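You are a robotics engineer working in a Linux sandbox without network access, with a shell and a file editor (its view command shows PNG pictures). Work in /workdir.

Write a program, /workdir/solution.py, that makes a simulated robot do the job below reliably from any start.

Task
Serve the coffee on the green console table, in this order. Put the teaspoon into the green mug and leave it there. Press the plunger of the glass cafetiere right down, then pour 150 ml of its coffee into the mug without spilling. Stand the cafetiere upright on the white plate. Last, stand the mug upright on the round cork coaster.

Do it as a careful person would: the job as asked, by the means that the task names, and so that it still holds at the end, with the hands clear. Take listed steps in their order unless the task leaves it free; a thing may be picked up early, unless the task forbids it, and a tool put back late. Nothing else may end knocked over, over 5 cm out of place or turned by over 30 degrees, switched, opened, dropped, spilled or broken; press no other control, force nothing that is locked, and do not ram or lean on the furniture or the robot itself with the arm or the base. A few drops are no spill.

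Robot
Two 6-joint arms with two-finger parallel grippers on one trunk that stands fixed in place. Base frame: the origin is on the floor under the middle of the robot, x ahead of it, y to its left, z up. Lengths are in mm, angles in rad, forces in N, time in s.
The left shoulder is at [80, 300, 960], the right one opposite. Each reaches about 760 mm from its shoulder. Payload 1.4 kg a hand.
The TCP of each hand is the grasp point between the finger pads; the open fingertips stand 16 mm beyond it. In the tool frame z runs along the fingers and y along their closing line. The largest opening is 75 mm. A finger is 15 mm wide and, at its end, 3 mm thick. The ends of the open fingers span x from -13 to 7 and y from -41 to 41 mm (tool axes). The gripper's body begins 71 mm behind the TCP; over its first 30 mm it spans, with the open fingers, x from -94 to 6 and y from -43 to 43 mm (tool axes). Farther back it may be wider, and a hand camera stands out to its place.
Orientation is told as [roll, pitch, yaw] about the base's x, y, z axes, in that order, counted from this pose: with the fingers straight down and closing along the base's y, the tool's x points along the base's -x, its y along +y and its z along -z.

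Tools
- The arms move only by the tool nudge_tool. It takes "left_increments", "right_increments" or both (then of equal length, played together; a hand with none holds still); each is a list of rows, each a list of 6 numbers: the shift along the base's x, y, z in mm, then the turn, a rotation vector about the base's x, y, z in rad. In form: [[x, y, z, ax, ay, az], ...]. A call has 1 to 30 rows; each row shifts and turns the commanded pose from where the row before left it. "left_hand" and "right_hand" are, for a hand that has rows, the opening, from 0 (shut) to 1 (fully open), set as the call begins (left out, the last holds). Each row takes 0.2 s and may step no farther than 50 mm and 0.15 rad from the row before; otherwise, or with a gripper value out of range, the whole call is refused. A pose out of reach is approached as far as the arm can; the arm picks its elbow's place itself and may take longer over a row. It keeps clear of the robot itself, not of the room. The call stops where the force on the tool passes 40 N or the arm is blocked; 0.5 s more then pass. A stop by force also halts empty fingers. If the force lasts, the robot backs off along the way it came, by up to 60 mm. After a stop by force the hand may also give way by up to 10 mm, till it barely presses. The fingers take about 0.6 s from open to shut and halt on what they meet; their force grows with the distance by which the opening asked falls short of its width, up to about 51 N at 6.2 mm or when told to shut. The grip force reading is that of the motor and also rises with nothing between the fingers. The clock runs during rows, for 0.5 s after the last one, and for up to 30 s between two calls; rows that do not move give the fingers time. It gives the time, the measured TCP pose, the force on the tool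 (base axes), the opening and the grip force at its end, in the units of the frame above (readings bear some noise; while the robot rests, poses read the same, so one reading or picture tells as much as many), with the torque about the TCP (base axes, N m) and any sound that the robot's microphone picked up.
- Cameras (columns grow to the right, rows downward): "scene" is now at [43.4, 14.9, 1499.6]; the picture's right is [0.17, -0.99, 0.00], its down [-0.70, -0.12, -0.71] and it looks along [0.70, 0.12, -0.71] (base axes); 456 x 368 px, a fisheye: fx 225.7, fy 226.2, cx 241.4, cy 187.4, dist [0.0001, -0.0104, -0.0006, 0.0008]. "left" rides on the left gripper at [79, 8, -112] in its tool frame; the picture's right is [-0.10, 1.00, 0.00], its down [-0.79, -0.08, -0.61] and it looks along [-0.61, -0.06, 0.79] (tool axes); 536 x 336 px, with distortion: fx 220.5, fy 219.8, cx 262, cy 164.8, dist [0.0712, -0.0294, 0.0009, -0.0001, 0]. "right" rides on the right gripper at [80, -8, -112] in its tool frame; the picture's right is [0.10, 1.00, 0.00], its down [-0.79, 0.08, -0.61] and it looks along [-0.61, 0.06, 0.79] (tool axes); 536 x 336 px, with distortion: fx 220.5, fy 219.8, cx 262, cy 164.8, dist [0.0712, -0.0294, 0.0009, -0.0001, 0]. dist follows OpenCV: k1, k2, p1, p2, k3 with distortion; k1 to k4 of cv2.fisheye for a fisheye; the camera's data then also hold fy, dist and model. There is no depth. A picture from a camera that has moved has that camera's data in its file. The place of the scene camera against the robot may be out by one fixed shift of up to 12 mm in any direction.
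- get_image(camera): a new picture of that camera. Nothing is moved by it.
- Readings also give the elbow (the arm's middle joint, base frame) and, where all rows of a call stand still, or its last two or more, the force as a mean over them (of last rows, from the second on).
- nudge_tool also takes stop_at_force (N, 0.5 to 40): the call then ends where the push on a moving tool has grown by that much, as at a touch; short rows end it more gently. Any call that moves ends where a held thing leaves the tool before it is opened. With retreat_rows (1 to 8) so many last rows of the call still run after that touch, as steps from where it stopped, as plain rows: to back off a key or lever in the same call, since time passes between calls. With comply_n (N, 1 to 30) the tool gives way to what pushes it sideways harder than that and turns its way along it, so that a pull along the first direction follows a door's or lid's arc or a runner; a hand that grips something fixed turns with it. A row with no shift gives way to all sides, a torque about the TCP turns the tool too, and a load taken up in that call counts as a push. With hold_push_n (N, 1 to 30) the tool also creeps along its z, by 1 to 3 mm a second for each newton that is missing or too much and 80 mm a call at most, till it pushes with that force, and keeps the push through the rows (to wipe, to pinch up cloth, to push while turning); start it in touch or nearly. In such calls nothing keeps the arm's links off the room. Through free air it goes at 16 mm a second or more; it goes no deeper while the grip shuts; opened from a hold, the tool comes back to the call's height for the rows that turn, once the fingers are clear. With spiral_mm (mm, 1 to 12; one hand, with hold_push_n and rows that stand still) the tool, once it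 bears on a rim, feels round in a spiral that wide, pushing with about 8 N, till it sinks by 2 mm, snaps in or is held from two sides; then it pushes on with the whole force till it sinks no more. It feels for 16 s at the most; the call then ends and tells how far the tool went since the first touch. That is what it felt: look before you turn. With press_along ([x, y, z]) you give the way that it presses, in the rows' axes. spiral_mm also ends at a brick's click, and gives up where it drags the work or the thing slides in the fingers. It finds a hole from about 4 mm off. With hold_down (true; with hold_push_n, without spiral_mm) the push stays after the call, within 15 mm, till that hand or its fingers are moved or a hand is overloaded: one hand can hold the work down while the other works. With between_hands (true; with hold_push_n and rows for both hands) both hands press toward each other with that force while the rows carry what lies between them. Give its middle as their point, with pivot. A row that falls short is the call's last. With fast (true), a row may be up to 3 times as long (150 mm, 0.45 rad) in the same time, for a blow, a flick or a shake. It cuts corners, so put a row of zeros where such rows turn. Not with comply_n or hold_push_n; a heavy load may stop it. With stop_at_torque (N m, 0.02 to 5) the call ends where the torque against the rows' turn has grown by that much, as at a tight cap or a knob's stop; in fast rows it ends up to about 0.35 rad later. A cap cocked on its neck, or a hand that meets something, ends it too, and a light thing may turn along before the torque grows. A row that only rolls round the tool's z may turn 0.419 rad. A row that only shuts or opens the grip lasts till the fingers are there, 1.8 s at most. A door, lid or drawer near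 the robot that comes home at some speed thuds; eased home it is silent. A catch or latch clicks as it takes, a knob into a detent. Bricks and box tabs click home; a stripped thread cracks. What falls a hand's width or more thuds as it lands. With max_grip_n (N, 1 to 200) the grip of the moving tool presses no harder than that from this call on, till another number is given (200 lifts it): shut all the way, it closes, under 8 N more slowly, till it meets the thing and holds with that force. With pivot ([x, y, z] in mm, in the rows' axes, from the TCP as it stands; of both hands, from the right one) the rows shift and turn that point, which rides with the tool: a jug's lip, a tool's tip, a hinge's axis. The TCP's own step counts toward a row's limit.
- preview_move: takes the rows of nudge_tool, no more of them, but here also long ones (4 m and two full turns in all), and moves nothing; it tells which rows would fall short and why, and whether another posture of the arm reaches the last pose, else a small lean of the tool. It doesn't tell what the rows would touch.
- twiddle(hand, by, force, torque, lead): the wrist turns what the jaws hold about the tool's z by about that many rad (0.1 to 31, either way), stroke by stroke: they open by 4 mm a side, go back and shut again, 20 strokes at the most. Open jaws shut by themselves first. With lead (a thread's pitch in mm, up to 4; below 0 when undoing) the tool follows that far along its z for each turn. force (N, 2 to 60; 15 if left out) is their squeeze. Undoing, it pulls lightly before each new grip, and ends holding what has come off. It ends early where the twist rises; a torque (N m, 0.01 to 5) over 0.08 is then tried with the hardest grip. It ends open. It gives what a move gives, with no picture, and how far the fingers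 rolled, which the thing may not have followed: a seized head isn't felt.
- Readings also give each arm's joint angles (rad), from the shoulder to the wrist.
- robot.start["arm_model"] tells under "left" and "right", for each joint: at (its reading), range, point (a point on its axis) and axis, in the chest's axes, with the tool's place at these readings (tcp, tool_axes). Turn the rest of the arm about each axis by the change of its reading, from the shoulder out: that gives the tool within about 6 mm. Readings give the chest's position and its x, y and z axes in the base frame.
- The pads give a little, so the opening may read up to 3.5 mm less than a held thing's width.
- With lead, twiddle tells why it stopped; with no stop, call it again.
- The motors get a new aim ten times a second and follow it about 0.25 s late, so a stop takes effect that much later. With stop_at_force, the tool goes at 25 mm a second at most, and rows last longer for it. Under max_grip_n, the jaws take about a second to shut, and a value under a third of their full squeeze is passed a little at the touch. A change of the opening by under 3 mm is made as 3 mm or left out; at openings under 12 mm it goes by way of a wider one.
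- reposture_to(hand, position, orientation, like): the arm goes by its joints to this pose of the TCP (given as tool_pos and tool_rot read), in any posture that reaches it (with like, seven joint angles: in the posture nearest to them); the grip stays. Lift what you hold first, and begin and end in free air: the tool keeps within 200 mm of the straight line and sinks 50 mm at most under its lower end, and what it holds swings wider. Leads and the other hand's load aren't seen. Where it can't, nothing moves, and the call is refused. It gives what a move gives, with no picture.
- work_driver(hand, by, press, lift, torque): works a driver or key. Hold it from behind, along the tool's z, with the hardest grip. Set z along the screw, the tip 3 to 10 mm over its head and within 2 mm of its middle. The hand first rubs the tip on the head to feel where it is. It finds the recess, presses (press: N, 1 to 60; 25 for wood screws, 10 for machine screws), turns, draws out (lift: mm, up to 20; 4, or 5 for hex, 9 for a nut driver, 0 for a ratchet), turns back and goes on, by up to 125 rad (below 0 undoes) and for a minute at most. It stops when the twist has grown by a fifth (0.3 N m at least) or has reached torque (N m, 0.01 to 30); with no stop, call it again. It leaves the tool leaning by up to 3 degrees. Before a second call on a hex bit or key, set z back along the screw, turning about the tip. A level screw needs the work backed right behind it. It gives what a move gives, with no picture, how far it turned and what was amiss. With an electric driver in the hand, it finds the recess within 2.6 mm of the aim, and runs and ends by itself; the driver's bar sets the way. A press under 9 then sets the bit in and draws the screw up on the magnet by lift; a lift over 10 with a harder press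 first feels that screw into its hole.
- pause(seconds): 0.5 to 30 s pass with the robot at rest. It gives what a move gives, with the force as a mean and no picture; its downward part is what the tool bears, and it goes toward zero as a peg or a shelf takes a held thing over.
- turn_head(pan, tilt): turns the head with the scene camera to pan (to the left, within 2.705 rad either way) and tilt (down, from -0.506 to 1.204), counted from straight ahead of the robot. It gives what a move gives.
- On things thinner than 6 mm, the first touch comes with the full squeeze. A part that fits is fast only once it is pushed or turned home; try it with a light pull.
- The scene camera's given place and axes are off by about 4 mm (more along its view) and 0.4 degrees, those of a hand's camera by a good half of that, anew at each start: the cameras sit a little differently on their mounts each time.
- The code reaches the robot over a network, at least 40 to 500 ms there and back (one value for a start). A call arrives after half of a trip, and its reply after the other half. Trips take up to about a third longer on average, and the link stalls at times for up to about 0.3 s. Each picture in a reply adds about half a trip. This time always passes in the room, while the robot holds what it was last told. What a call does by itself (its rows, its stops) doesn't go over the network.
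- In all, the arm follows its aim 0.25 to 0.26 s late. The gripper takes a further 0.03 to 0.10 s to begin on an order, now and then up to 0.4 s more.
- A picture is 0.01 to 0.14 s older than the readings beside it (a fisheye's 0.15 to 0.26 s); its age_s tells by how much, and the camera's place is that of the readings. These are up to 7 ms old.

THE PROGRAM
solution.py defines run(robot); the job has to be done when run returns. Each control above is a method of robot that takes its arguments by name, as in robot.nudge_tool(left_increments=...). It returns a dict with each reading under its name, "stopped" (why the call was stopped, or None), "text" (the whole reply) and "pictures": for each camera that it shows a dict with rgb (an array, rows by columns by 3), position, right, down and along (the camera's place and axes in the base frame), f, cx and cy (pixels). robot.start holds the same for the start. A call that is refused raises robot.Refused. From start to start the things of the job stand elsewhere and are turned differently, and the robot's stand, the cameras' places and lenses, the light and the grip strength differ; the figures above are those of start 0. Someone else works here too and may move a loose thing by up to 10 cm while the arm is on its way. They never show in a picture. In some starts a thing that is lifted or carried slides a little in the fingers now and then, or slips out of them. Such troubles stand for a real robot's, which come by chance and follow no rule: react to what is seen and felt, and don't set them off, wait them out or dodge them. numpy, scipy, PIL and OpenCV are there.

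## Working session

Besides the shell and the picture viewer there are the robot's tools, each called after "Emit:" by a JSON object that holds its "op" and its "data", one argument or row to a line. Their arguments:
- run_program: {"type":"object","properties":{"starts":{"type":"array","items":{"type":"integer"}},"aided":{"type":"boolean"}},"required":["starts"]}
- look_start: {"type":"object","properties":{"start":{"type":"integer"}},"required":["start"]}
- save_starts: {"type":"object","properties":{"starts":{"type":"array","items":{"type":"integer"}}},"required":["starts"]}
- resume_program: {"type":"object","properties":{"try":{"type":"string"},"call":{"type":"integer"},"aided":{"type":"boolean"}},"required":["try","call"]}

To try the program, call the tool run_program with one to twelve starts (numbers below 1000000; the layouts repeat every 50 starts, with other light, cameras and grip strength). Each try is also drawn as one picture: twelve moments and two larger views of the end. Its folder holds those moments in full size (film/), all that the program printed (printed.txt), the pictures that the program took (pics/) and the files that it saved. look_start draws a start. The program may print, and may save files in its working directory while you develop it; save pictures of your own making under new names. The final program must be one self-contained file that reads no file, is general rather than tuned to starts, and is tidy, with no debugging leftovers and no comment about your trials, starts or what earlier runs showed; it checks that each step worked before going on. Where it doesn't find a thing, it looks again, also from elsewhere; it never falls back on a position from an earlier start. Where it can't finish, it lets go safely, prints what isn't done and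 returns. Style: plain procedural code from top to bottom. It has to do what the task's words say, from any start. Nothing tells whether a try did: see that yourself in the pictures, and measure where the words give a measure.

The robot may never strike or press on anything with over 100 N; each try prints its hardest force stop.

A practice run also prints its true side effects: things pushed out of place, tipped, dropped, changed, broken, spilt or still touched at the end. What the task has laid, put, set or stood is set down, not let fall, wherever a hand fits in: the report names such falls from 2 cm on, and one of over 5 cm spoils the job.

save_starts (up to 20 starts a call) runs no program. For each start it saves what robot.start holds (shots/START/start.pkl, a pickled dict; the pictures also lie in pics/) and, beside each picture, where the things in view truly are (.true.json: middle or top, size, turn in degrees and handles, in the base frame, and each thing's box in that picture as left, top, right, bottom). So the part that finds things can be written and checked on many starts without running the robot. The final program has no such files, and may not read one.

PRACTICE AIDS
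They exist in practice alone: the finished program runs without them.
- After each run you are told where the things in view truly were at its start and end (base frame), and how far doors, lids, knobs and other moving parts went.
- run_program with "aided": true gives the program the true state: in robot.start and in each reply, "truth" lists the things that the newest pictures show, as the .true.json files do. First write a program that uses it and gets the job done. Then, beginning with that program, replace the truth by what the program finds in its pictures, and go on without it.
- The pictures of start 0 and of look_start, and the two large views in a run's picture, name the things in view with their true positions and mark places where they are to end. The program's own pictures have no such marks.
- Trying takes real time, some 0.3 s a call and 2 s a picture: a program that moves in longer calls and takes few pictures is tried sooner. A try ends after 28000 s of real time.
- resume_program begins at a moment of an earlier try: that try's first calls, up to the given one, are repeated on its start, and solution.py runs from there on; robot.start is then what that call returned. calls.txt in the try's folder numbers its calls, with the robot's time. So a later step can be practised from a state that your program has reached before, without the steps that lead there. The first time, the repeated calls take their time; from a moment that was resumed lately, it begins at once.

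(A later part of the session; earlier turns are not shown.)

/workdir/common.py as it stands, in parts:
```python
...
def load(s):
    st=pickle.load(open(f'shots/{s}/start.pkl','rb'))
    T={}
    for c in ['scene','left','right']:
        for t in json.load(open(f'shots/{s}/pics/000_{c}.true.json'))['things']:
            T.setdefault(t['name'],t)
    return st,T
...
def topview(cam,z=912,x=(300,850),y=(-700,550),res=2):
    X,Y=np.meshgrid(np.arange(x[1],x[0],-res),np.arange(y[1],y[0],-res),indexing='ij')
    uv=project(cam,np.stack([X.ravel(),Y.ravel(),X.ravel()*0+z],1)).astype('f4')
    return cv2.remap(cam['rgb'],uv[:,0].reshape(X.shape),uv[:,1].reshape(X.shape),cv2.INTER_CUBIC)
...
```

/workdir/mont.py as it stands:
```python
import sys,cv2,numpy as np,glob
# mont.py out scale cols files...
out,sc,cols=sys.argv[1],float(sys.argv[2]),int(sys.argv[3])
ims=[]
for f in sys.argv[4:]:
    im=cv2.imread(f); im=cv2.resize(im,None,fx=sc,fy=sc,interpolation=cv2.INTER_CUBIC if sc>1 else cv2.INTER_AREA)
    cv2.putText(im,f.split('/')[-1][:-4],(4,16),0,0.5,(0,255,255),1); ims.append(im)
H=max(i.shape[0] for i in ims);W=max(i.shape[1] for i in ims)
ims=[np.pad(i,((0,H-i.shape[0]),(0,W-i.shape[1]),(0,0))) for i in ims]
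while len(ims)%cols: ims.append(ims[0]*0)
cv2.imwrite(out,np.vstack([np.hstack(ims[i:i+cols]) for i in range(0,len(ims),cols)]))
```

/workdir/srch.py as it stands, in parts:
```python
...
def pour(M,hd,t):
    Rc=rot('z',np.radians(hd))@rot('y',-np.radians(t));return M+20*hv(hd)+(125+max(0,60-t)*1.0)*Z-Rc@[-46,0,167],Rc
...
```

```bash
cd /workdir; tail -n +3 runs/019*/log.txt | cut -c1-170 | sed 's/  */ /g'; ls runs/019*/pics/*.png | xargs -n1 basename | tr '\n' ' '
```

```text
l 4.2 [ 569. 228. 1068.] err [1.5 0.1 1.4] [-0. -0.2 -0.1] lag 5.0 Fz -2.8 gap 37.9 0.2 
l 6.5 [ 613. 217. 1012.] err [ 4.1 -0.8 7.7] [-0.2 -1.3 -0.5] lag 7.0 Fz 2.8 gap 37.9 0.0 
l 7.3 [ 611. 217. 1003.] err [ 1.3 -0.9 -0.6] [-0.1 -0.4 -0.1] lag 6.0 Fz 3.5 gap 37.9 0.0 
l 8.3 [ 611. 213. 1003.] err [ 1.4 -4.7 -1.3] [-0.1 -0.5 -0.6] lag 6.0 Fz 2.6 gap 7.0 50.9 
l 9.1 [ 610. 213. 1003.] err [ 1.2 -4.7 -1.4] [-0. -0.4 -0.6] lag 6.0 Fz 1.8 gap 7.0 50.6 
l 11.4 [ 611. 215. 1023.] err [ 1.9 -3.1 -5.5] [-0.3 -0.1 -0.3] lag 25.0 Fz -6.5 gap 5.0 51.1 
{'name': 'green mug', 'centre': [612.0, 177.0, 963.0], 'size': [127.0, 86.0, 100.0], 'yaw': -7.0, 'tilt': 7, 'foot_top_z': [905.0, 1021.0], 'handles': [[668.0, 170.0, 966
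l 13.8 [ 545. 142. 1022.] err [ 5.5 -0.7 -7. ] [ 0.5 -0.2 -0.1] lag 25.0 Fz -0.3 gap 5.0 50.9 
{'name': 'green mug', 'centre': [549.0, 105.0, 963.0], 'size': [127.0, 86.0, 100.0], 'yaw': -7.0, 'tilt': 7, 'foot_top_z': [905.0, 1021.0], 'handles': [[605.0, 98.0, 966.
l 16.0 [ 544. 144. 1018.] err [ 4.6 1.4 14.3] [ 0.2 -2.4 0.3] lag 21.0 Fz 5.2 gap 5.0 51.4 
l 17.0 [ 542. 144. 1009.] err [3.2 1.4 4.5] [ 0.4 -1.5 0.1] lag 11.0 Fz 2.1 gap 37.9 0.0 
l 18.8 [ 495. 153. 1060.] err [ 4.3 -0.9 -13.6] [ 0.7 0.6 -0.4] lag 8.0 Fz -2.7 gap 37.9 0.1 
{'name': 'green mug', 'centre': [545.0, 105.0, 962.0], 'size': [127.0, 86.0, 100.0], 'yaw': -7.0, 'tilt': 0, 'foot_top_z': [912.0, 1012.0], 'handles': [[600.0, 98.0, 972.
l 20.5 [ 357. 248. 1147.] err [ 6.6 -2. -2.9] [-0. -0.3 0.1] lag 4.0 Fz 3.6 gap 37.9 0.0 
r 21.7 [ 284. -375. 992.] err [-0.7 0.8 -3.8] [ 0.1 0.5 -0.1] lag 4.0 Fz -3.1 gap 75.0 0.1 
r 24.1 [ 349. -201. 1226.] err [-1. -0.6 -4.2] [-0.3 0.6 0.2] lag 4.0 Fz 3.1 gap 52.9 0.1 
r 26.1 [ 531. -56. 1249.] err [-0.5 -0.3 1.6] [ 0. -0.3 0.2] lag 2.0 Fz 5.9 gap 52.9 0.1 
r 26.9 [ 531. -56. 1248.] err [-0.3 -0.1 0.8] [-0.1 -0.2 -0.1] lag 2.0 Fz -1.4 gap 52.9 0.1 
r 27.9 [ 583. -29. 1240.] err [-0.7 -1.3 1. ] [-0. -0.4 -0.1] lag 4.0 Fz -7.6 gap 52.9 0.1 
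r 28.7 [ 585. -29. 1241.] err [ 0.7 -0.5 2.1] [-0.1 -0.2 -0.1] lag 4.0 Fz -5.1 gap 52.9 0.0 
r 29.7 [ 586. -29. 1239.] err [ 2. -0.9 -0.1] [ 0.2 0.1 -0.6] lag 4.0 Fz 2.4 gap 24.1 50.9 
r 30.5 [ 586. -29. 1239.] err [ 2. -0.9 -0.1] [ 0.2 0.1 -0.6] lag 4.0 Fz 1.9 gap 24.1 50.8 
r 35.1 [ 587. -27. 1120.] err [ 3.1 1.1 -0.7] [ 0.1 0.6 -0.5] lag 51.0 Fz 2.5 gap 24.0 50.5 
 caf [582. -28. 912.] yaw -86.0 pl 118.0 tilt 0 tcp in caf [ -1. 3. 208.] 
 caf [582. -28. 912.] yaw -86.0 pl 118.0 tilt 0 tcp in caf [ -1. 3. 208.] 
r 39.9 [ 587. -27. 1123.] err [3.4 0.9 1.6] [ 0.3 0.2 -0.7] lag 4.0 Fz 0.4 gap 24.0 51.0 
 caf [582. -28. 912.] yaw -86.0 pl 118.0 tilt 0 tcp in caf [ -1. 3. 211.] 
r 41.5 [ 583. -26. 1122.] err [-1. 2.4 0.7] [0.3 0.5 0.7] lag 4.0 Fz 1.7 gap 24.1 51.3 
r 42.5 [ 584. -27. 1122.] err [-0.4 1.3 0.7] [0.3 0.5 0.6] lag 4.0 Fz -0.3 gap 45.1 0.1 
r 43.9 [ 469. -53. 1140.] err [ 5. 5. -0.7] [-0.4 0.3 0.1] lag 5.0 Fz 2.3 gap 45.1 0.1 
r 45.4 [ 489. -107. 1007.] err [1.9 2.4 3.3] [-0.6 0.2 0.1] lag 4.0 Fz 3.6 gap 41.1 0.1 
r 46.2 [ 487. -110. 1000.] err [ 0.5 -0.3 -3.9] [-0.1 0.4 -0.1] lag 1.0 Fz 2.4 gap 41.1 0.1 
r 47.7 [ 538. -118. 979.] err [-3.6 -0.9 -4.7] [ 0.5 0.5 -0.3] lag 3.0 Fz 0.6 gap 41.1 0.0 
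r 48.5 [ 543. -118. 986.] err [ 1.5 -0.8 2.3] [ 0.2 -0.3 -0.1] lag 2.0 Fz -0.2 gap 41.1 0.1 
r 50.1 [ 577. -121. 988.] err [1.6 0.6 3.8] [ 0.6 -0.9 -0.2] lag 3.0 Fz -0.8 gap 41.1 0.1 
r 51.1 [ 576. -121. 986.] err [0.7 0.6 1.9] [ 0. -0.3 0.2] lag 5.0 Fz -0.8 gap 41.1 0.1 
 caf [578. -26. 912.] yaw -98.0 pl 117.9 tilt 0 tcp in caf [95. 11. 74.] 
r 52.3 [ 576. -120. 985.] err [0.4 2.2 1.2] [ 0.8 -0.2 0.3] lag 5.0 Fz 0.3 gap 11.8 50.7 
r 53.1 [ 576. -120. 985.] err [0.4 2.2 1.2] [ 0.8 -0.2 0.3] lag 5.0 Fz -0.2 gap 11.8 51.0 
 caf [579. -26. 912.] yaw -99.0 pl 117.9 tilt 0 tcp in caf [93. 11. 73.] 
r 55.4 [ 578. -120. 995.] err [ 2.5 2.2 -8.8] [0.7 0.4 0.2] lag 103.0 Fz -13.6 gap 11.8 50.7 
 caf [580. -28. 914.] yaw -98.0 pl 117.9 tilt 2 tcp in caf [94. 11. 78.] [ 0.5 -2.1 0.1]
r 57.6 [ 507. -150. 996.] err [ 2.8 0.3 -9.8] [-0.5 1.8 -0.1] lag 97.0 Fz -9.1 gap 11.8 51.2 
 caf [507. -64. 914.] yaw -97.0 pl 117.9 tilt 3 tcp in caf [89. 11. 76.] [ 1.2 -2.7 -0.9]
r 60.0 [ 513. -78. 1036.] err [-0.4 -1.3 -6.3] [-0.1 1.1 0.7] lag 78.0 Fz -11.9 gap 11.8 51.5 
 caf [510. -21. 930.] yaw -96.0 pl 117.9 tilt 23 tcp in caf [93. 10. 77.] [ 1.6 -2.3 -0.8]
r 62.0 [ 513. -83. 1073.] err [ 0.7 -1.7 -5.9] [-0.6 1.4 0.5] lag 64.0 Fz -12.0 gap 11.8 50.8 
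 caf [507. -64. 952.] yaw -96.0 pl 117.9 tilt 43 tcp in caf [95. 9. 75.] [ 1.8 -2.3 -0.7]
r 63.8 [ 515. -72. 1098.] err [ 1. -1.2 -6.5] [-1.1 1.8 0.7] lag 57.0 Fz -9.9 gap 11.8 50.5 
 caf [505. -85. 977.] yaw -96.0 pl 117.9 tilt 59 tcp in caf [96. 9. 75.] [ 1.9 -2.3 -1. ]
r 64.6 [ 515. -72. 1098.] err [ 1. -1.2 -6.5] [-1.1 1.8 0.7] lag 57.0 Fz -11.1 gap 11.8 50.9 
r 65.4 [ 515. -71. 1104.] err [ 1.1 0.1 -0.4] [-0.2 0. 0.1] lag 57.0 Fz -8.6 gap 11.8 51.3 
 caf [508. -81. 983.] yaw -98.0 pl 118.0 tilt 58 tcp in caf [97. 9. 74.] [ 1.8 -2.7 -0.9]
l 68.8 [ 531. 154. 1138.] err [-1.1 -1.5 -4.9] [ 0.3 0.4 -0.6] lag 3.0 Fz 2.1 gap 0.0 39.6 
l 69.6 [ 534. 155. 1141.] err [ 1.6 0.2 -1.9] [-0.2 -0.1 0.4] lag 2.0 Fz 0.5 gap 0.0 39.5 
r 71.0 [ 513. -70. 1112.] err [-1. -2. 2.2] [-0.2 -0.3 -0.2] lag 53.0 Fz -14.3 gap 11.8 51.2 
 caf [507. -85. 990.] yaw -100.0 pl 118.0 tilt 61 tcp in caf [96. 9. 74.] [ 2.1 -1.8 -0.8]
[('tilt', 0), ('tilt', 61)]
r 74.5 [ 514. -67. 1111.] err [-1. -1.1 -0.6] [-0. -0.1 -0.1] lag 55.0 Fz -10.8 gap 11.8 51.2 
 caf [507. -85. 991.] yaw -100.0 pl 118.0 tilt 62 tcp in caf [96. 9. 74.] [ 1.8 -2.1 -1. ]
[('tilt', 0), ('tilt', 62)]
r 78.0 [ 515. -65. 1117.] err [-0. -0.9 1.7] [ 0.3 -0.3 -0.3] lag 53.0 Fz -14.3 gap 11.8 50.9 
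 caf [508. -86. 997.] yaw -100.0 pl 118.0 tilt 63 tcp in caf [97. 9. 75.] [ 1.9 -2. -1.1]
[('tilt', 0), ('tilt', 63)]
r 81.7 [ 513. -64. 1122.] err [-1.7 -1.8 2.5] [-0.2 -0.2 -0.3] lag 51.0 Fz -13.2 gap 11.8 50.9 
 caf [ 507. -89. 1002.] yaw -100.0 pl 118.0 tilt 65 tcp in caf [96. 9. 74.] [ 2.1 -2.1 -1.4]
[('tilt', 0), ('tilt', 65)]
r 85.2 [ 514. -62. 1126.] err [-0.9 -1.9 3.6] [-0.1 -0.3 -0.5] lag 49.0 Fz -12.3 gap 11.8 50.7 
 caf [ 508. -87. 1010.] yaw -102.0 pl 118.0 tilt 66 tcp in caf [97. 9. 74.] [ 1.9 -2. -0.9]
[('tilt', 0), ('tilt', 66)]
r 88.7 [ 514. -60. 1131.] err [-1.2 -2.3 4.4] [ 0.2 -0.7 -0.2] lag 48.0 Fz -10.3 gap 11.8 51.0 
 caf [ 507. -89. 1013.] yaw -102.0 pl 118.0 tilt 68 tcp in caf [97. 10. 74.] [ 1.9 -1.9 -1.2]
[('tilt', 0), ('tilt', 68)]
r 92.2 [ 514. -58. 1138.] err [-1.9 -2.6 7.7] [ 0.5 -0.9 -0.5] lag 44.0 Fz -11.0 gap 11.8 51.2 
 caf [ 508. -90. 1021.] yaw -103.0 pl 118.0 tilt 69 tcp in caf [96. 10. 73.] [ 2. -2. -2.]
[('tilt', 0), ('tilt', 69)]
r 95.8 [ 515. -56. 1142.] err [-1.5 -3. 7.8] [ 0.9 -1. -0.8] lag 44.0 Fz -11.7 gap 11.8 51.4 
 caf [ 507. -90. 1025.] yaw -104.0 pl 118.0 tilt 70 tcp in caf [97. 10. 74.] [ 1.7 -2. -1.1]
[('tilt', 0), ('tilt', 70)]
r 99.3 [ 514. -54. 1146.] err [-2.7 -3.5 8.9] [ 0.6 -1.3 -1. ] lag 42.0 Fz -10.7 gap 11.8 50.9 
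 caf [ 507. -91. 1030.] yaw -106.0 pl 118.0 tilt 72 tcp in caf [97. 9. 73.] [ 2.1 -1.7 -1.8]
[('tilt', 0), ('tilt', 72)]
r 102.8 [ 515. -51. 1151.] err [-2.1 -3.8 10.3] [ 0.5 -1.4 -1.2] lag 40.0 Fz -6.5 gap 11.8 50.2 
 caf [ 506. -92. 1039.] yaw -107.0 pl 118.0 tilt 73 tcp in caf [96. 10. 73.] [ 1.6 -2.3 -1. ]
[('tilt', 0), ('tilt', 73)]
r 106.4 [ 515. -49. 1157.] err [-2.1 -4.7 12.5] [ 0.9 -1.7 -1.2] lag 38.0 Fz -11.5 gap 11.8 51.5 
 caf [ 508. -92. 1044.] yaw -109.0 pl 118.0 tilt 74 tcp in caf [97. 10. 73.] [ 1.9 -1.9 -1.8]
[('tilt', 0), ('tilt', 74)]
r 109.9 [ 514. -47. 1162.] err [-3.2 -4.6 14.1] [ 0.8 -1.7 -0.9] lag 36.0 Fz -5.1 gap 11.8 50.9 
 caf [ 506. -92. 1050.] yaw -110.0 pl 118.0 tilt 76 tcp in caf [97. 9. 73.] [ 1.5 -2.2 -1.1]
[('tilt', 0), ('tilt', 76)]
r 115.3 [ 517. -71. 1107.] err [ 3.4 4.8 10.4] [ 1. -2.7 -1.4] lag 49.0 Fz -5.5 gap 11.8 50.8 
000_left.png 000_right.png 000_scene.png 004_left.png 010_left.png 038_right.png 044_right.png 048_right.png 060_left.png 061_scene.png 062_right.png 065_left.png 069_left.png 072_left.png 076_left.png 079_left.png 083_left.png 086_left.png 090_left.png 093_left.png 097_left.png 100_left.png 104_left.png 105_scene.png 106_right.png 108_left.png 
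```

```bash
cd /workdir/runs/019_start0/pics; python /workdir/mont.py /workdir/v/a.png 0.9 3 060_left.png 072_left.png 079_left.png 086_left.png 093_left.png 104_left.png 108_left.png 106_right.png 105_scene.png
```

```text
(no output)
```

View /workdir/v/a.png

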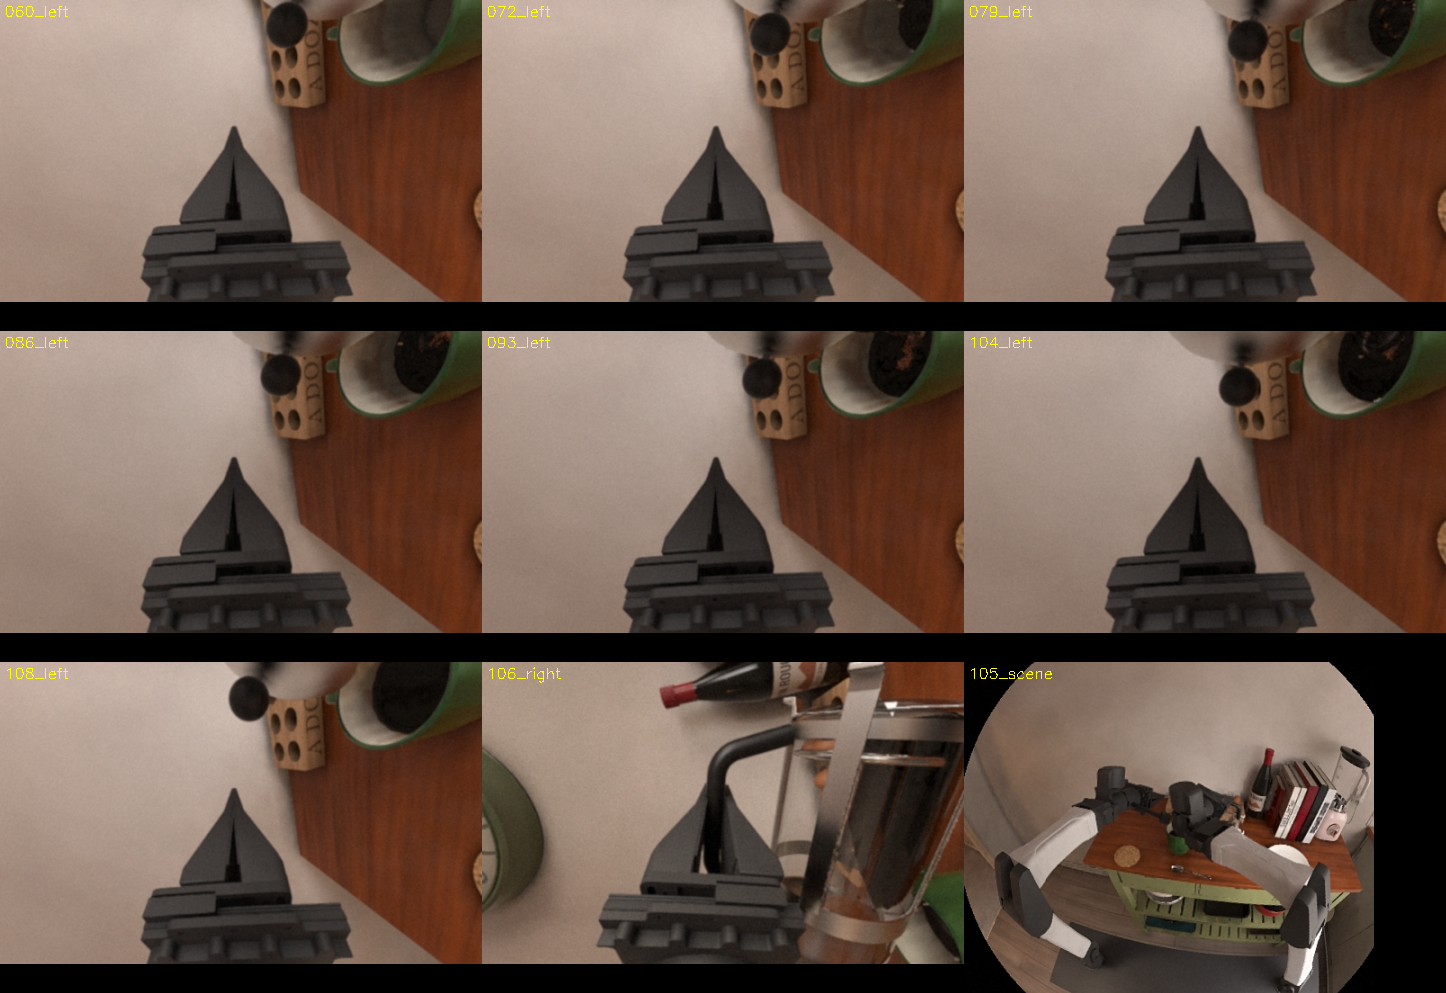

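```bash
cd /workdir
cat > t.py <<'EOF'
from common import *
L=[]
for s in range(50):
    st,T=load(s);c=st['pictures']['scene'];tv=topview(c,x=(440,640),y=(-450,330),res=4).reshape(-1,3).astype(float)
    rg=(tv[:,0]-tv[:,1])/(tv[:,0]+tv[:,1]+10);m=np.median(tv[rg>.18],0);L.append((s,*m))
L=np.array(L);print(np.percentile(L[:,1:],[0,10,50,90,100],axis=0));r=L[:,2]/L[:,1];b=L[:,3]/L[:,1];print(np.percentile(r,[0,10,50,90,100]),np.percentile(b,[0,10,50,90,100]))
pick=[int(np.argmin(L[:,1])),int(np.argmax(L[:,1])),int(np.argmin(r)),int(np.argmax(r)),43,10];print(pick)
ims=[cv2.resize(load(s)[0]['pictures']['scene']['rgb'][90:270,130:420,::-1],None,fx=2.3,fy=2.3,interpolation=cv2.INTER_CUBIC) for s in pick]
cv2.imwrite('v/a.png',np.vstack([np.hstack(ims[i:i+2]) for i in(0,2,4)]))
EOF
python t.py
```

```text
[[ 55.   24.   11. ]
 [ 75.8  39.   22. ]
 [ 86.   43.5  25. ]
 [ 98.1  51.1  31. ]
 [117.   58.   33. ]]
[0.43636364 0.49328165 0.51923393 0.5395493  0.57317073] [0.2        0.26998743 0.30407265 0.33424658 0.36585366]
[24, 38, 24, 11, 43, 10]
```

View /workdir/v/a.png

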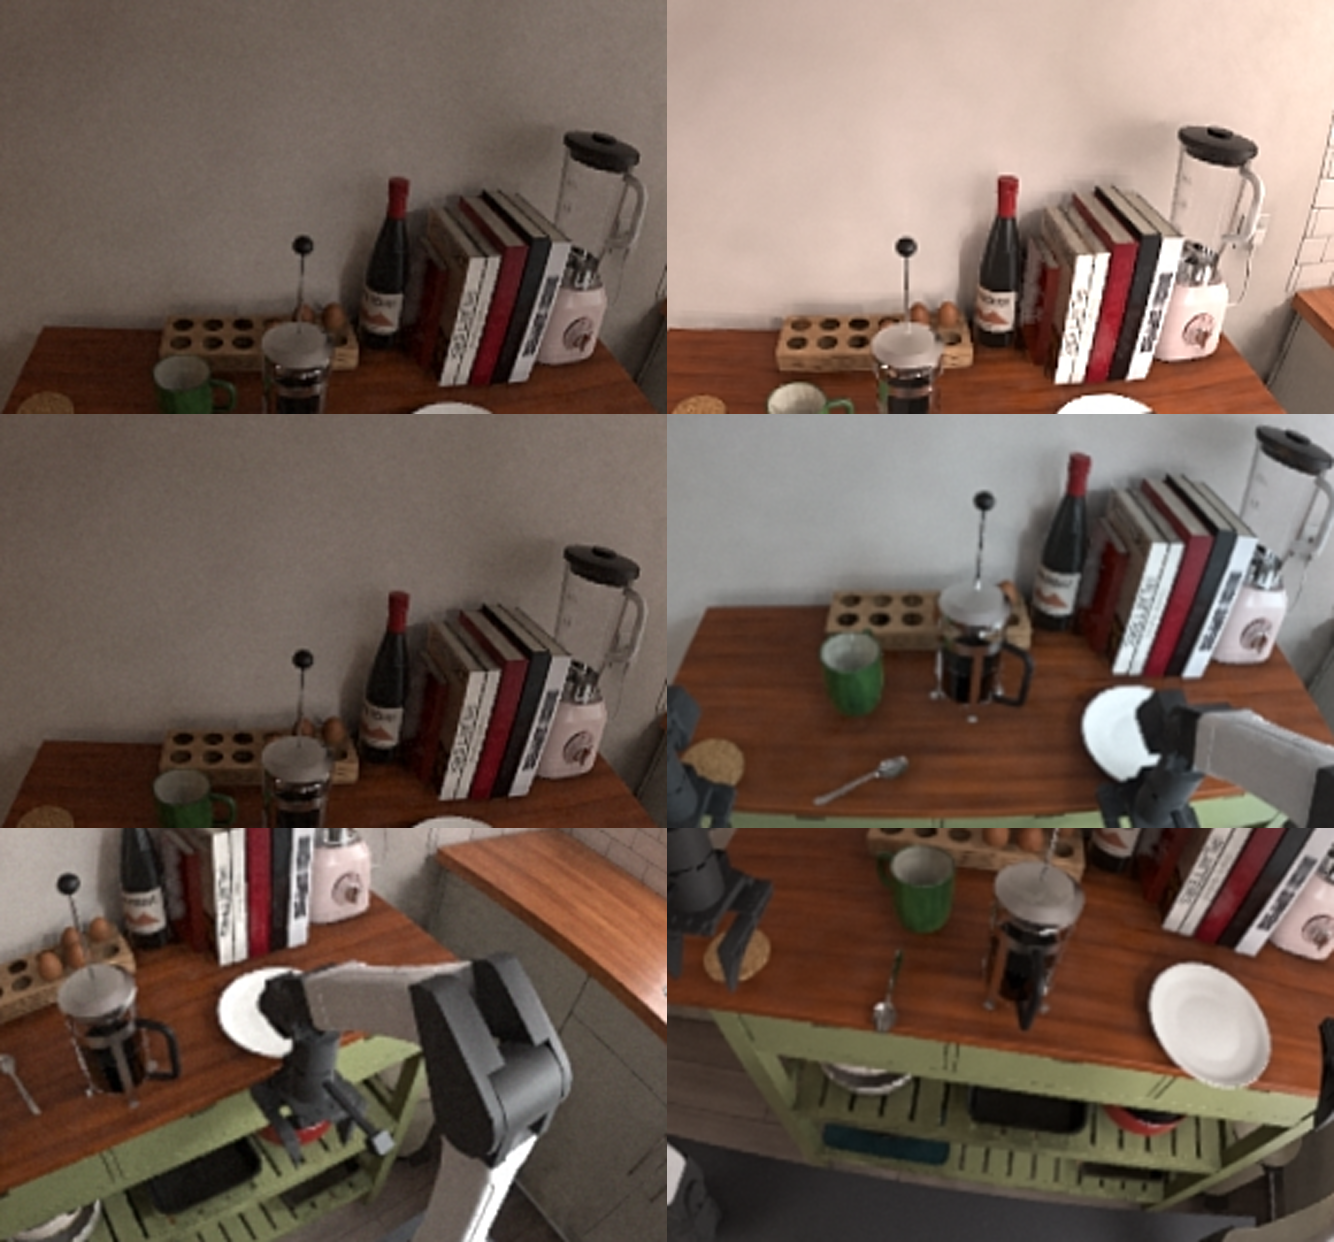

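```bash
cd /workdir; ls; wc -l *.py
```

```text
common.py
cs.py
e1.py
elib.py
err1.py
err2.py
kin0.py
kp.py
lib0.py
mont.py
pics
runs
shots
solution.py
srch.py
start0
t.py
tab.py
v
vis0.py
   39 common.py
   24 cs.py
   38 e1.py
   52 elib.py
   29 err1.py
   39 err2.py
   18 kin0.py
    6 kp.py
   42 lib0.py
   11 mont.py
  132 solution.py
   37 srch.py
    9 t.py
   16 tab.py
  113 vis0.py
  605 total
```

```bash
cd /workdir; cat lib0.py elib.py e1.py
```

```text
import numpy as np
import cv2
from scipy.spatial.transform import Rotation as Rot
np.set_printoptions(precision=3, suppress=True, linewidth=170)
DOWN = np.diag([-1.0, 1.0, -1.0])
SIDE = {"left": 1.0, "right": -1.0}
def rot(axis, a):
    return Rot.from_euler(axis, a).as_matrix()
def aim(yaw, pitch, roll=0.0):
    """degrees; pitch down from level"""
    return rot('z', np.radians(yaw)) @ rot('y', np.radians(90 + pitch)) @ rot('z', np.radians(roll))
def ik(hand, p, R):
    W = p - R @ np.array([44.0, 0, 166.3]) - np.array([60.0, 300 * SIDE[hand], 960.0])
    a1 = np.arctan2(W[1], W[0])
    Q = rot('z', -a1) @ R
    phi = np.arctan2(Q[0, 2], Q[2, 2]) % (2 * np.pi)
    a5 = -np.arcsin(np.clip(Q[1, 2], -1, 1))
    a6 = np.arctan2(Q[1, 0], Q[1, 1])
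    r = np.hypot(W[0], W[1]) - 20 - 74 * np.sin(phi)
    h = W[2] - 74 * np.cos(phi)
    d = np.hypot(r, h)
    c = (d * d - 264 ** 2 - 252.3 ** 2) / (2 * 264 * 252.3)
    e = np.arccos(np.clip(c, -1, 1))
    q2 = np.arctan2(r, h) - np.arctan2(252.3 * np.sin(e), 264 + 252.3 * np.cos(e))
    q3 = e + 0.2401
    return np.array([a1, q2, q3, phi - q2 - q3, a5, a6]), d
def pose(r, hand):
    return np.array(r[hand + '_tool_pos'], float), Rot.from_euler('xyz', r[hand + '_tool_rot']).as_matrix() @ DOWN
def rows_between(p0, R0, p1, R1, step=45.0, turn=0.14):
    w = Rot.from_matrix(R1 @ R0.T).as_rotvec()
    n = int(max(1, np.ceil(np.linalg.norm(p1 - p0) / step), np.ceil(np.linalg.norm(w) / turn)))
    return [list(map(float, np.r_[(p1 - p0) / n, w / n]))] * n
def fk(hand,q):
    a1,q2,q3,q4,a5,a6=q
    phi=q2+q3+q4
    r=20+264*np.sin(q2)+252.3*np.sin(q2+q3-0.2401)+74*np.sin(phi)
    h=264*np.cos(q2)+252.3*np.cos(q2+q3-0.2401)+74*np.cos(phi)
    R=rot('z',a1)@rot('y',phi)@rot('x',a5)@rot('z',a6)
    return np.array([60+r*np.cos(a1),300*SIDE[hand]+r*np.sin(a1),960+h])+R@np.array([44.0,0,166.3]),R
def joints(r,hand):
    j=r[hand+'_joint angles'];s=-SIDE[hand]
    return np.array([s*j[0],j[1],j[3],j[4],s*(j[5]-np.pi/2),s*j[6]])
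import pickle
Z=np.array([0,0,1.])
def hv(a): return np.array([np.cos(np.radians(a)),np.sin(np.radians(a)),0])
OFF={0:([-.6,-1.5,1.1,-2.5,.4,1.1],[-.6,-.1,-.4,0,-.8,4.4]),11:([-.2,1,-.9,2.2,-1.2,2.3],[.9,-1.7,1.6,-2.2,1.3,-1.1]),22:([.8,.7,-.5,1.7,1.5,-.5],[.4,-2.2,1.8,-3.2,-.2,2.6])}
def jac(h,q):
    p,R=fk(h,q);J=[]
    for e in np.eye(6):
        p2,R2=fk(h,q+e*1e-5);J.append(np.r_[(p2-p)/1000,Rot.from_matrix(R2@R.T).as_rotvec()]/1e-5)
    return np.array(J).T
KP=np.array([80,80,80,10,10,10.])
class X:
    def __init__(s,robot,start):
        s.robot=robot;s.r=robot.start;s.T={};s.upd(s.r);s.f=open('log.txt','w');s.log=[]
        s.off=dict(zip(SIDE,np.radians(OFF[start])))
        s.cmd={h:pose(s.r,h) for h in SIDE};s.des={h:s.true(h) for h in SIDE};s.lead={h:np.zeros(6) for h in SIDE};s.load={h:(0,np.zeros(3)) for h in SIDE}
    def p(s,*a): print(*a,file=s.f,flush=True)
    def true(s,h): return fk(h,joints(s.r,h)+s.off[h])
    def upd(s,r):
        for t in r.get('truth',[]):
            if t['centre'][2]>900:s.T[t['name']]=t
    def go(s,h,p,R,step=40,turn=.12,load=None,fix=0,**k):
        p=np.array(p,float);p0,R0=s.des[h];w=Rot.from_matrix(R@R0.T).as_rotvec()
        l0=s.load[h];l1=load or l0;s.load[h]=l1
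        n=int(max(1 if load is None else 8,np.ceil(np.linalg.norm(p-p0)/step),np.ceil(np.linalg.norm(w)/turn)));rows=[]
        for i in range(1,n+1):
            t=i/n;Ri=Rot.from_rotvec(w*t).as_matrix()@R0
            q=ik(h,p0+(p-p0)*t,Ri)[0];J=jac(h,q);tau=0
            for a,(W,c) in((1-t,l0),(t,l1)): tau=tau+a*J.T@np.r_[W*Z,np.cross(Ri@c/1000,W*Z)]
            qc=q-s.off[h]+s.lead[h]+tau/KP
            if qc[2]<.35 or abs(qc[3])>1.52 or abs(qc[4])>1.52 or abs(qc[5])>2.04: s.p('BAD',qc)
            c=fk(h,qc);rows+=rows_between(*s.cmd[h],*c,49,.149);s.cmd[h]=c
        for i in range(0,len(rows),30):
            r=s.robot.nudge_tool(**{h+'_increments':rows[i:i+30]},**k)
            if r['stopped']: break
        s.des[h]=(p,R);s.r=r;s.upd(r);m=s.true(h);e=q-s.off[h]-joints(r,h);lag=np.linalg.norm(s.cmd[h][0]-pose(r,h)[0]).round(0)
        if r['stopped']: s.cmd[h]=pose(r,h);s.des[h]=m;s.lead[h]=np.zeros(6);s.load[h]=(0,np.zeros(3));fix=0
        s.log.append((h,qc,joints(r,h),r[h+'_force'],r[h+'_torque'],l1,r['time']))
        s.p(h[0],r['time'],m[0].round(0),'err',(m[0]-p).round(1),np.degrees(Rot.from_matrix(m[1]@R.T).as_rotvec()).round(1),(r['stopped'] or '')[:60],'lag',lag,'Fz',r[h+'_force'][2],'gap',r[h+'_finger_gap'],r[h+'_gripper_force'],r.get('sound',''))
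        if fix: s.lead[h]=s.lead[h]+e;return s.go(h,p,R,fix=fix-1)
        return r
    def caf(s,h):
        c=s.T['cafetiere'];K=np.array(s.T['cafetiere plunger']['handles'][0]);Pc=np.array(s.T['cafetiere plunger']['centre']);H=np.array(c['handles'][0]);C=np.array(c['centre'])
        z=K-C-28/94*0;xx=H-C
        for i in range(3):
            z=z/np.linalg.norm(z);xx=H-C;xx=xx-z*(xx@z);xx/=np.linalg.norm(xx);z=K-(C-28*xx)
        z/=np.linalg.norm(z);O=C-28*xx-84*z;Rc=np.array([xx,np.cross(z,xx),z]).T
        p,R=s.true(h);return O,Rc,Rc.T@(p-O),Rc.T@R
    def report(s,h,ref=None):
        O,Rc,g,G=s.caf(h);s.p('     caf',O.round(0),'yaw',s.T['cafetiere']['yaw'],'pl',s.T['cafetiere plunger']['now'],'tilt',s.T['cafetiere']['tilt'],'tcp in caf',g.round(0),'' if ref is None else np.degrees(Rot.from_matrix(ref@G.T).as_rotvec()).round(1));return G
    def look(s,c):
        r=s.robot.get_image(camera=c);s.upd(r);return r
    def save(s): pickle.dump(s.log,open('log.pkl','wb'))
def run(robot):
    x=X(robot,0);go=x.go;h='left';O0=np.zeros(3)
    go(h,x.des[h][0]+[-10,0,110],aim(0,75))
    R=aim(-13,45);M=np.array([600,178,912.]);G=M+41*hv(77)+92*Z
    go(h,G-60*R[:,2]+20*Z,R,right_hand=None) if 0 else go(h,G-60*R[:,2]+20*Z,R,left_hand=.5,fix=1);x.look(h)
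    go(h,G,R,10,fix=1);go(h,G,R,left_hand=0);go(h,G,R);x.look(h)
    com=R.T@(M+45*Z-G);go(h,G+25*Z,R,load=(3.3,com));x.p(x.T['green mug']);D=np.array([-70,-75,0])
    go(h,G+25*Z+D,R,12);x.p(x.T['green mug']);go(h,G+D,R,load=(0,com));go(h,G+D,R,left_hand=.5);go(h,G+D-70*R[:,2]+20*Z,R,15);x.p(x.T['green mug'])
    m=x.T['green mug'];M=np.array(m['centre'])-20.5*hv(m['yaw'])-50*Z
    go(h,[350,250,1150],aim(-20,35))
    h='right';go(h,x.des[h][0]+[-10,0,110],aim(0,75))
    K=np.array(x.T['cafetiere plunger']['handles'][0]);R=aim(28,8)
    go(h,[350,-200,1230],aim(28,20),right_hand=.7)
    go(h,K-60*R[:,2],R,fix=1);go(h,K,R,fix=1)
    go(h,K,R,right_hand=0);go(h,K,R)
    K=K-118*Z
    go(h,K,R,step=6,load=(-4,O0));x.report(h);x.r=robot.pause(seconds=2);x.upd(x.r);x.report(h);go(h,K,R,load=(0,O0));x.report(h)
    go(h,K,aim(14,8),turn=.05);go(h,K,aim(14,8),right_hand=.6);go(h,K-[120,30,-20],aim(0,8))
    O,Rc,_,_=x.caf(h);hd=x.T['cafetiere']['yaw'];yaw=hd+90
    R=aim(yaw,18);G=O+95*hv(hd)+11*hv(yaw)+72*Z
    go(h,G-90*hv(yaw)+20*Z,R,right_hand=.55,fix=1);x.look(h)
    go(h,G-35*hv(yaw),R,15,fix=1);go(h,G,R,8,fix=1);x.report(h);x.look(h)
    go(h,G,R,right_hand=0);go(h,G,R);ref=x.report(h);x.look(h)
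    O,Rc,g,Gc=x.caf(h);com=Gc.T@(np.array([3,0,75])-g)
    def at(t,O=None,lift=0):
        Rc=rot('z',np.radians(-97))@rot('y',-np.radians(t))
        if O is None: O=M+22*hv(-97)+(127+max(0,60-t)*1.1)*Z-Rc@[-46,0,167]
        return O+Rc@g,Rc@Gc
    go(h,G+20*Z,R,load=(8.7,com));x.report(h,ref)
    go(h,*at(0,M+165*hv(-97)+20*Z),10);x.report(h,ref)
    for t in(20,40,55): go(h,*at(t),10,.05);x.report(h,ref)
    go(h,*at(55),fix=1);x.report(h,ref)
    RL=aim(-20,22,-90);C=M+[-120,10,100+165];go('left',C-RL@[79,8,-112],RL,left_hand=0,fix=1);x.look('left');x.look('scene');x.look(h)
    for t in np.arange(58,76,1.5):
        go(h,*at(t),10,.05);x.r=robot.pause(seconds=2);x.upd(x.r);x.report(h,ref);x.look('left');x.p([(k,v) for n in('green mug','cafetiere') for k,v in x.T[n].items() if k not in('name','centre','size','yaw','box','handles','foot_top_z')])
    x.look('scene');x.look(h)
    go(h,*at(50),10,.05);x.look('left')
    x.save()
```

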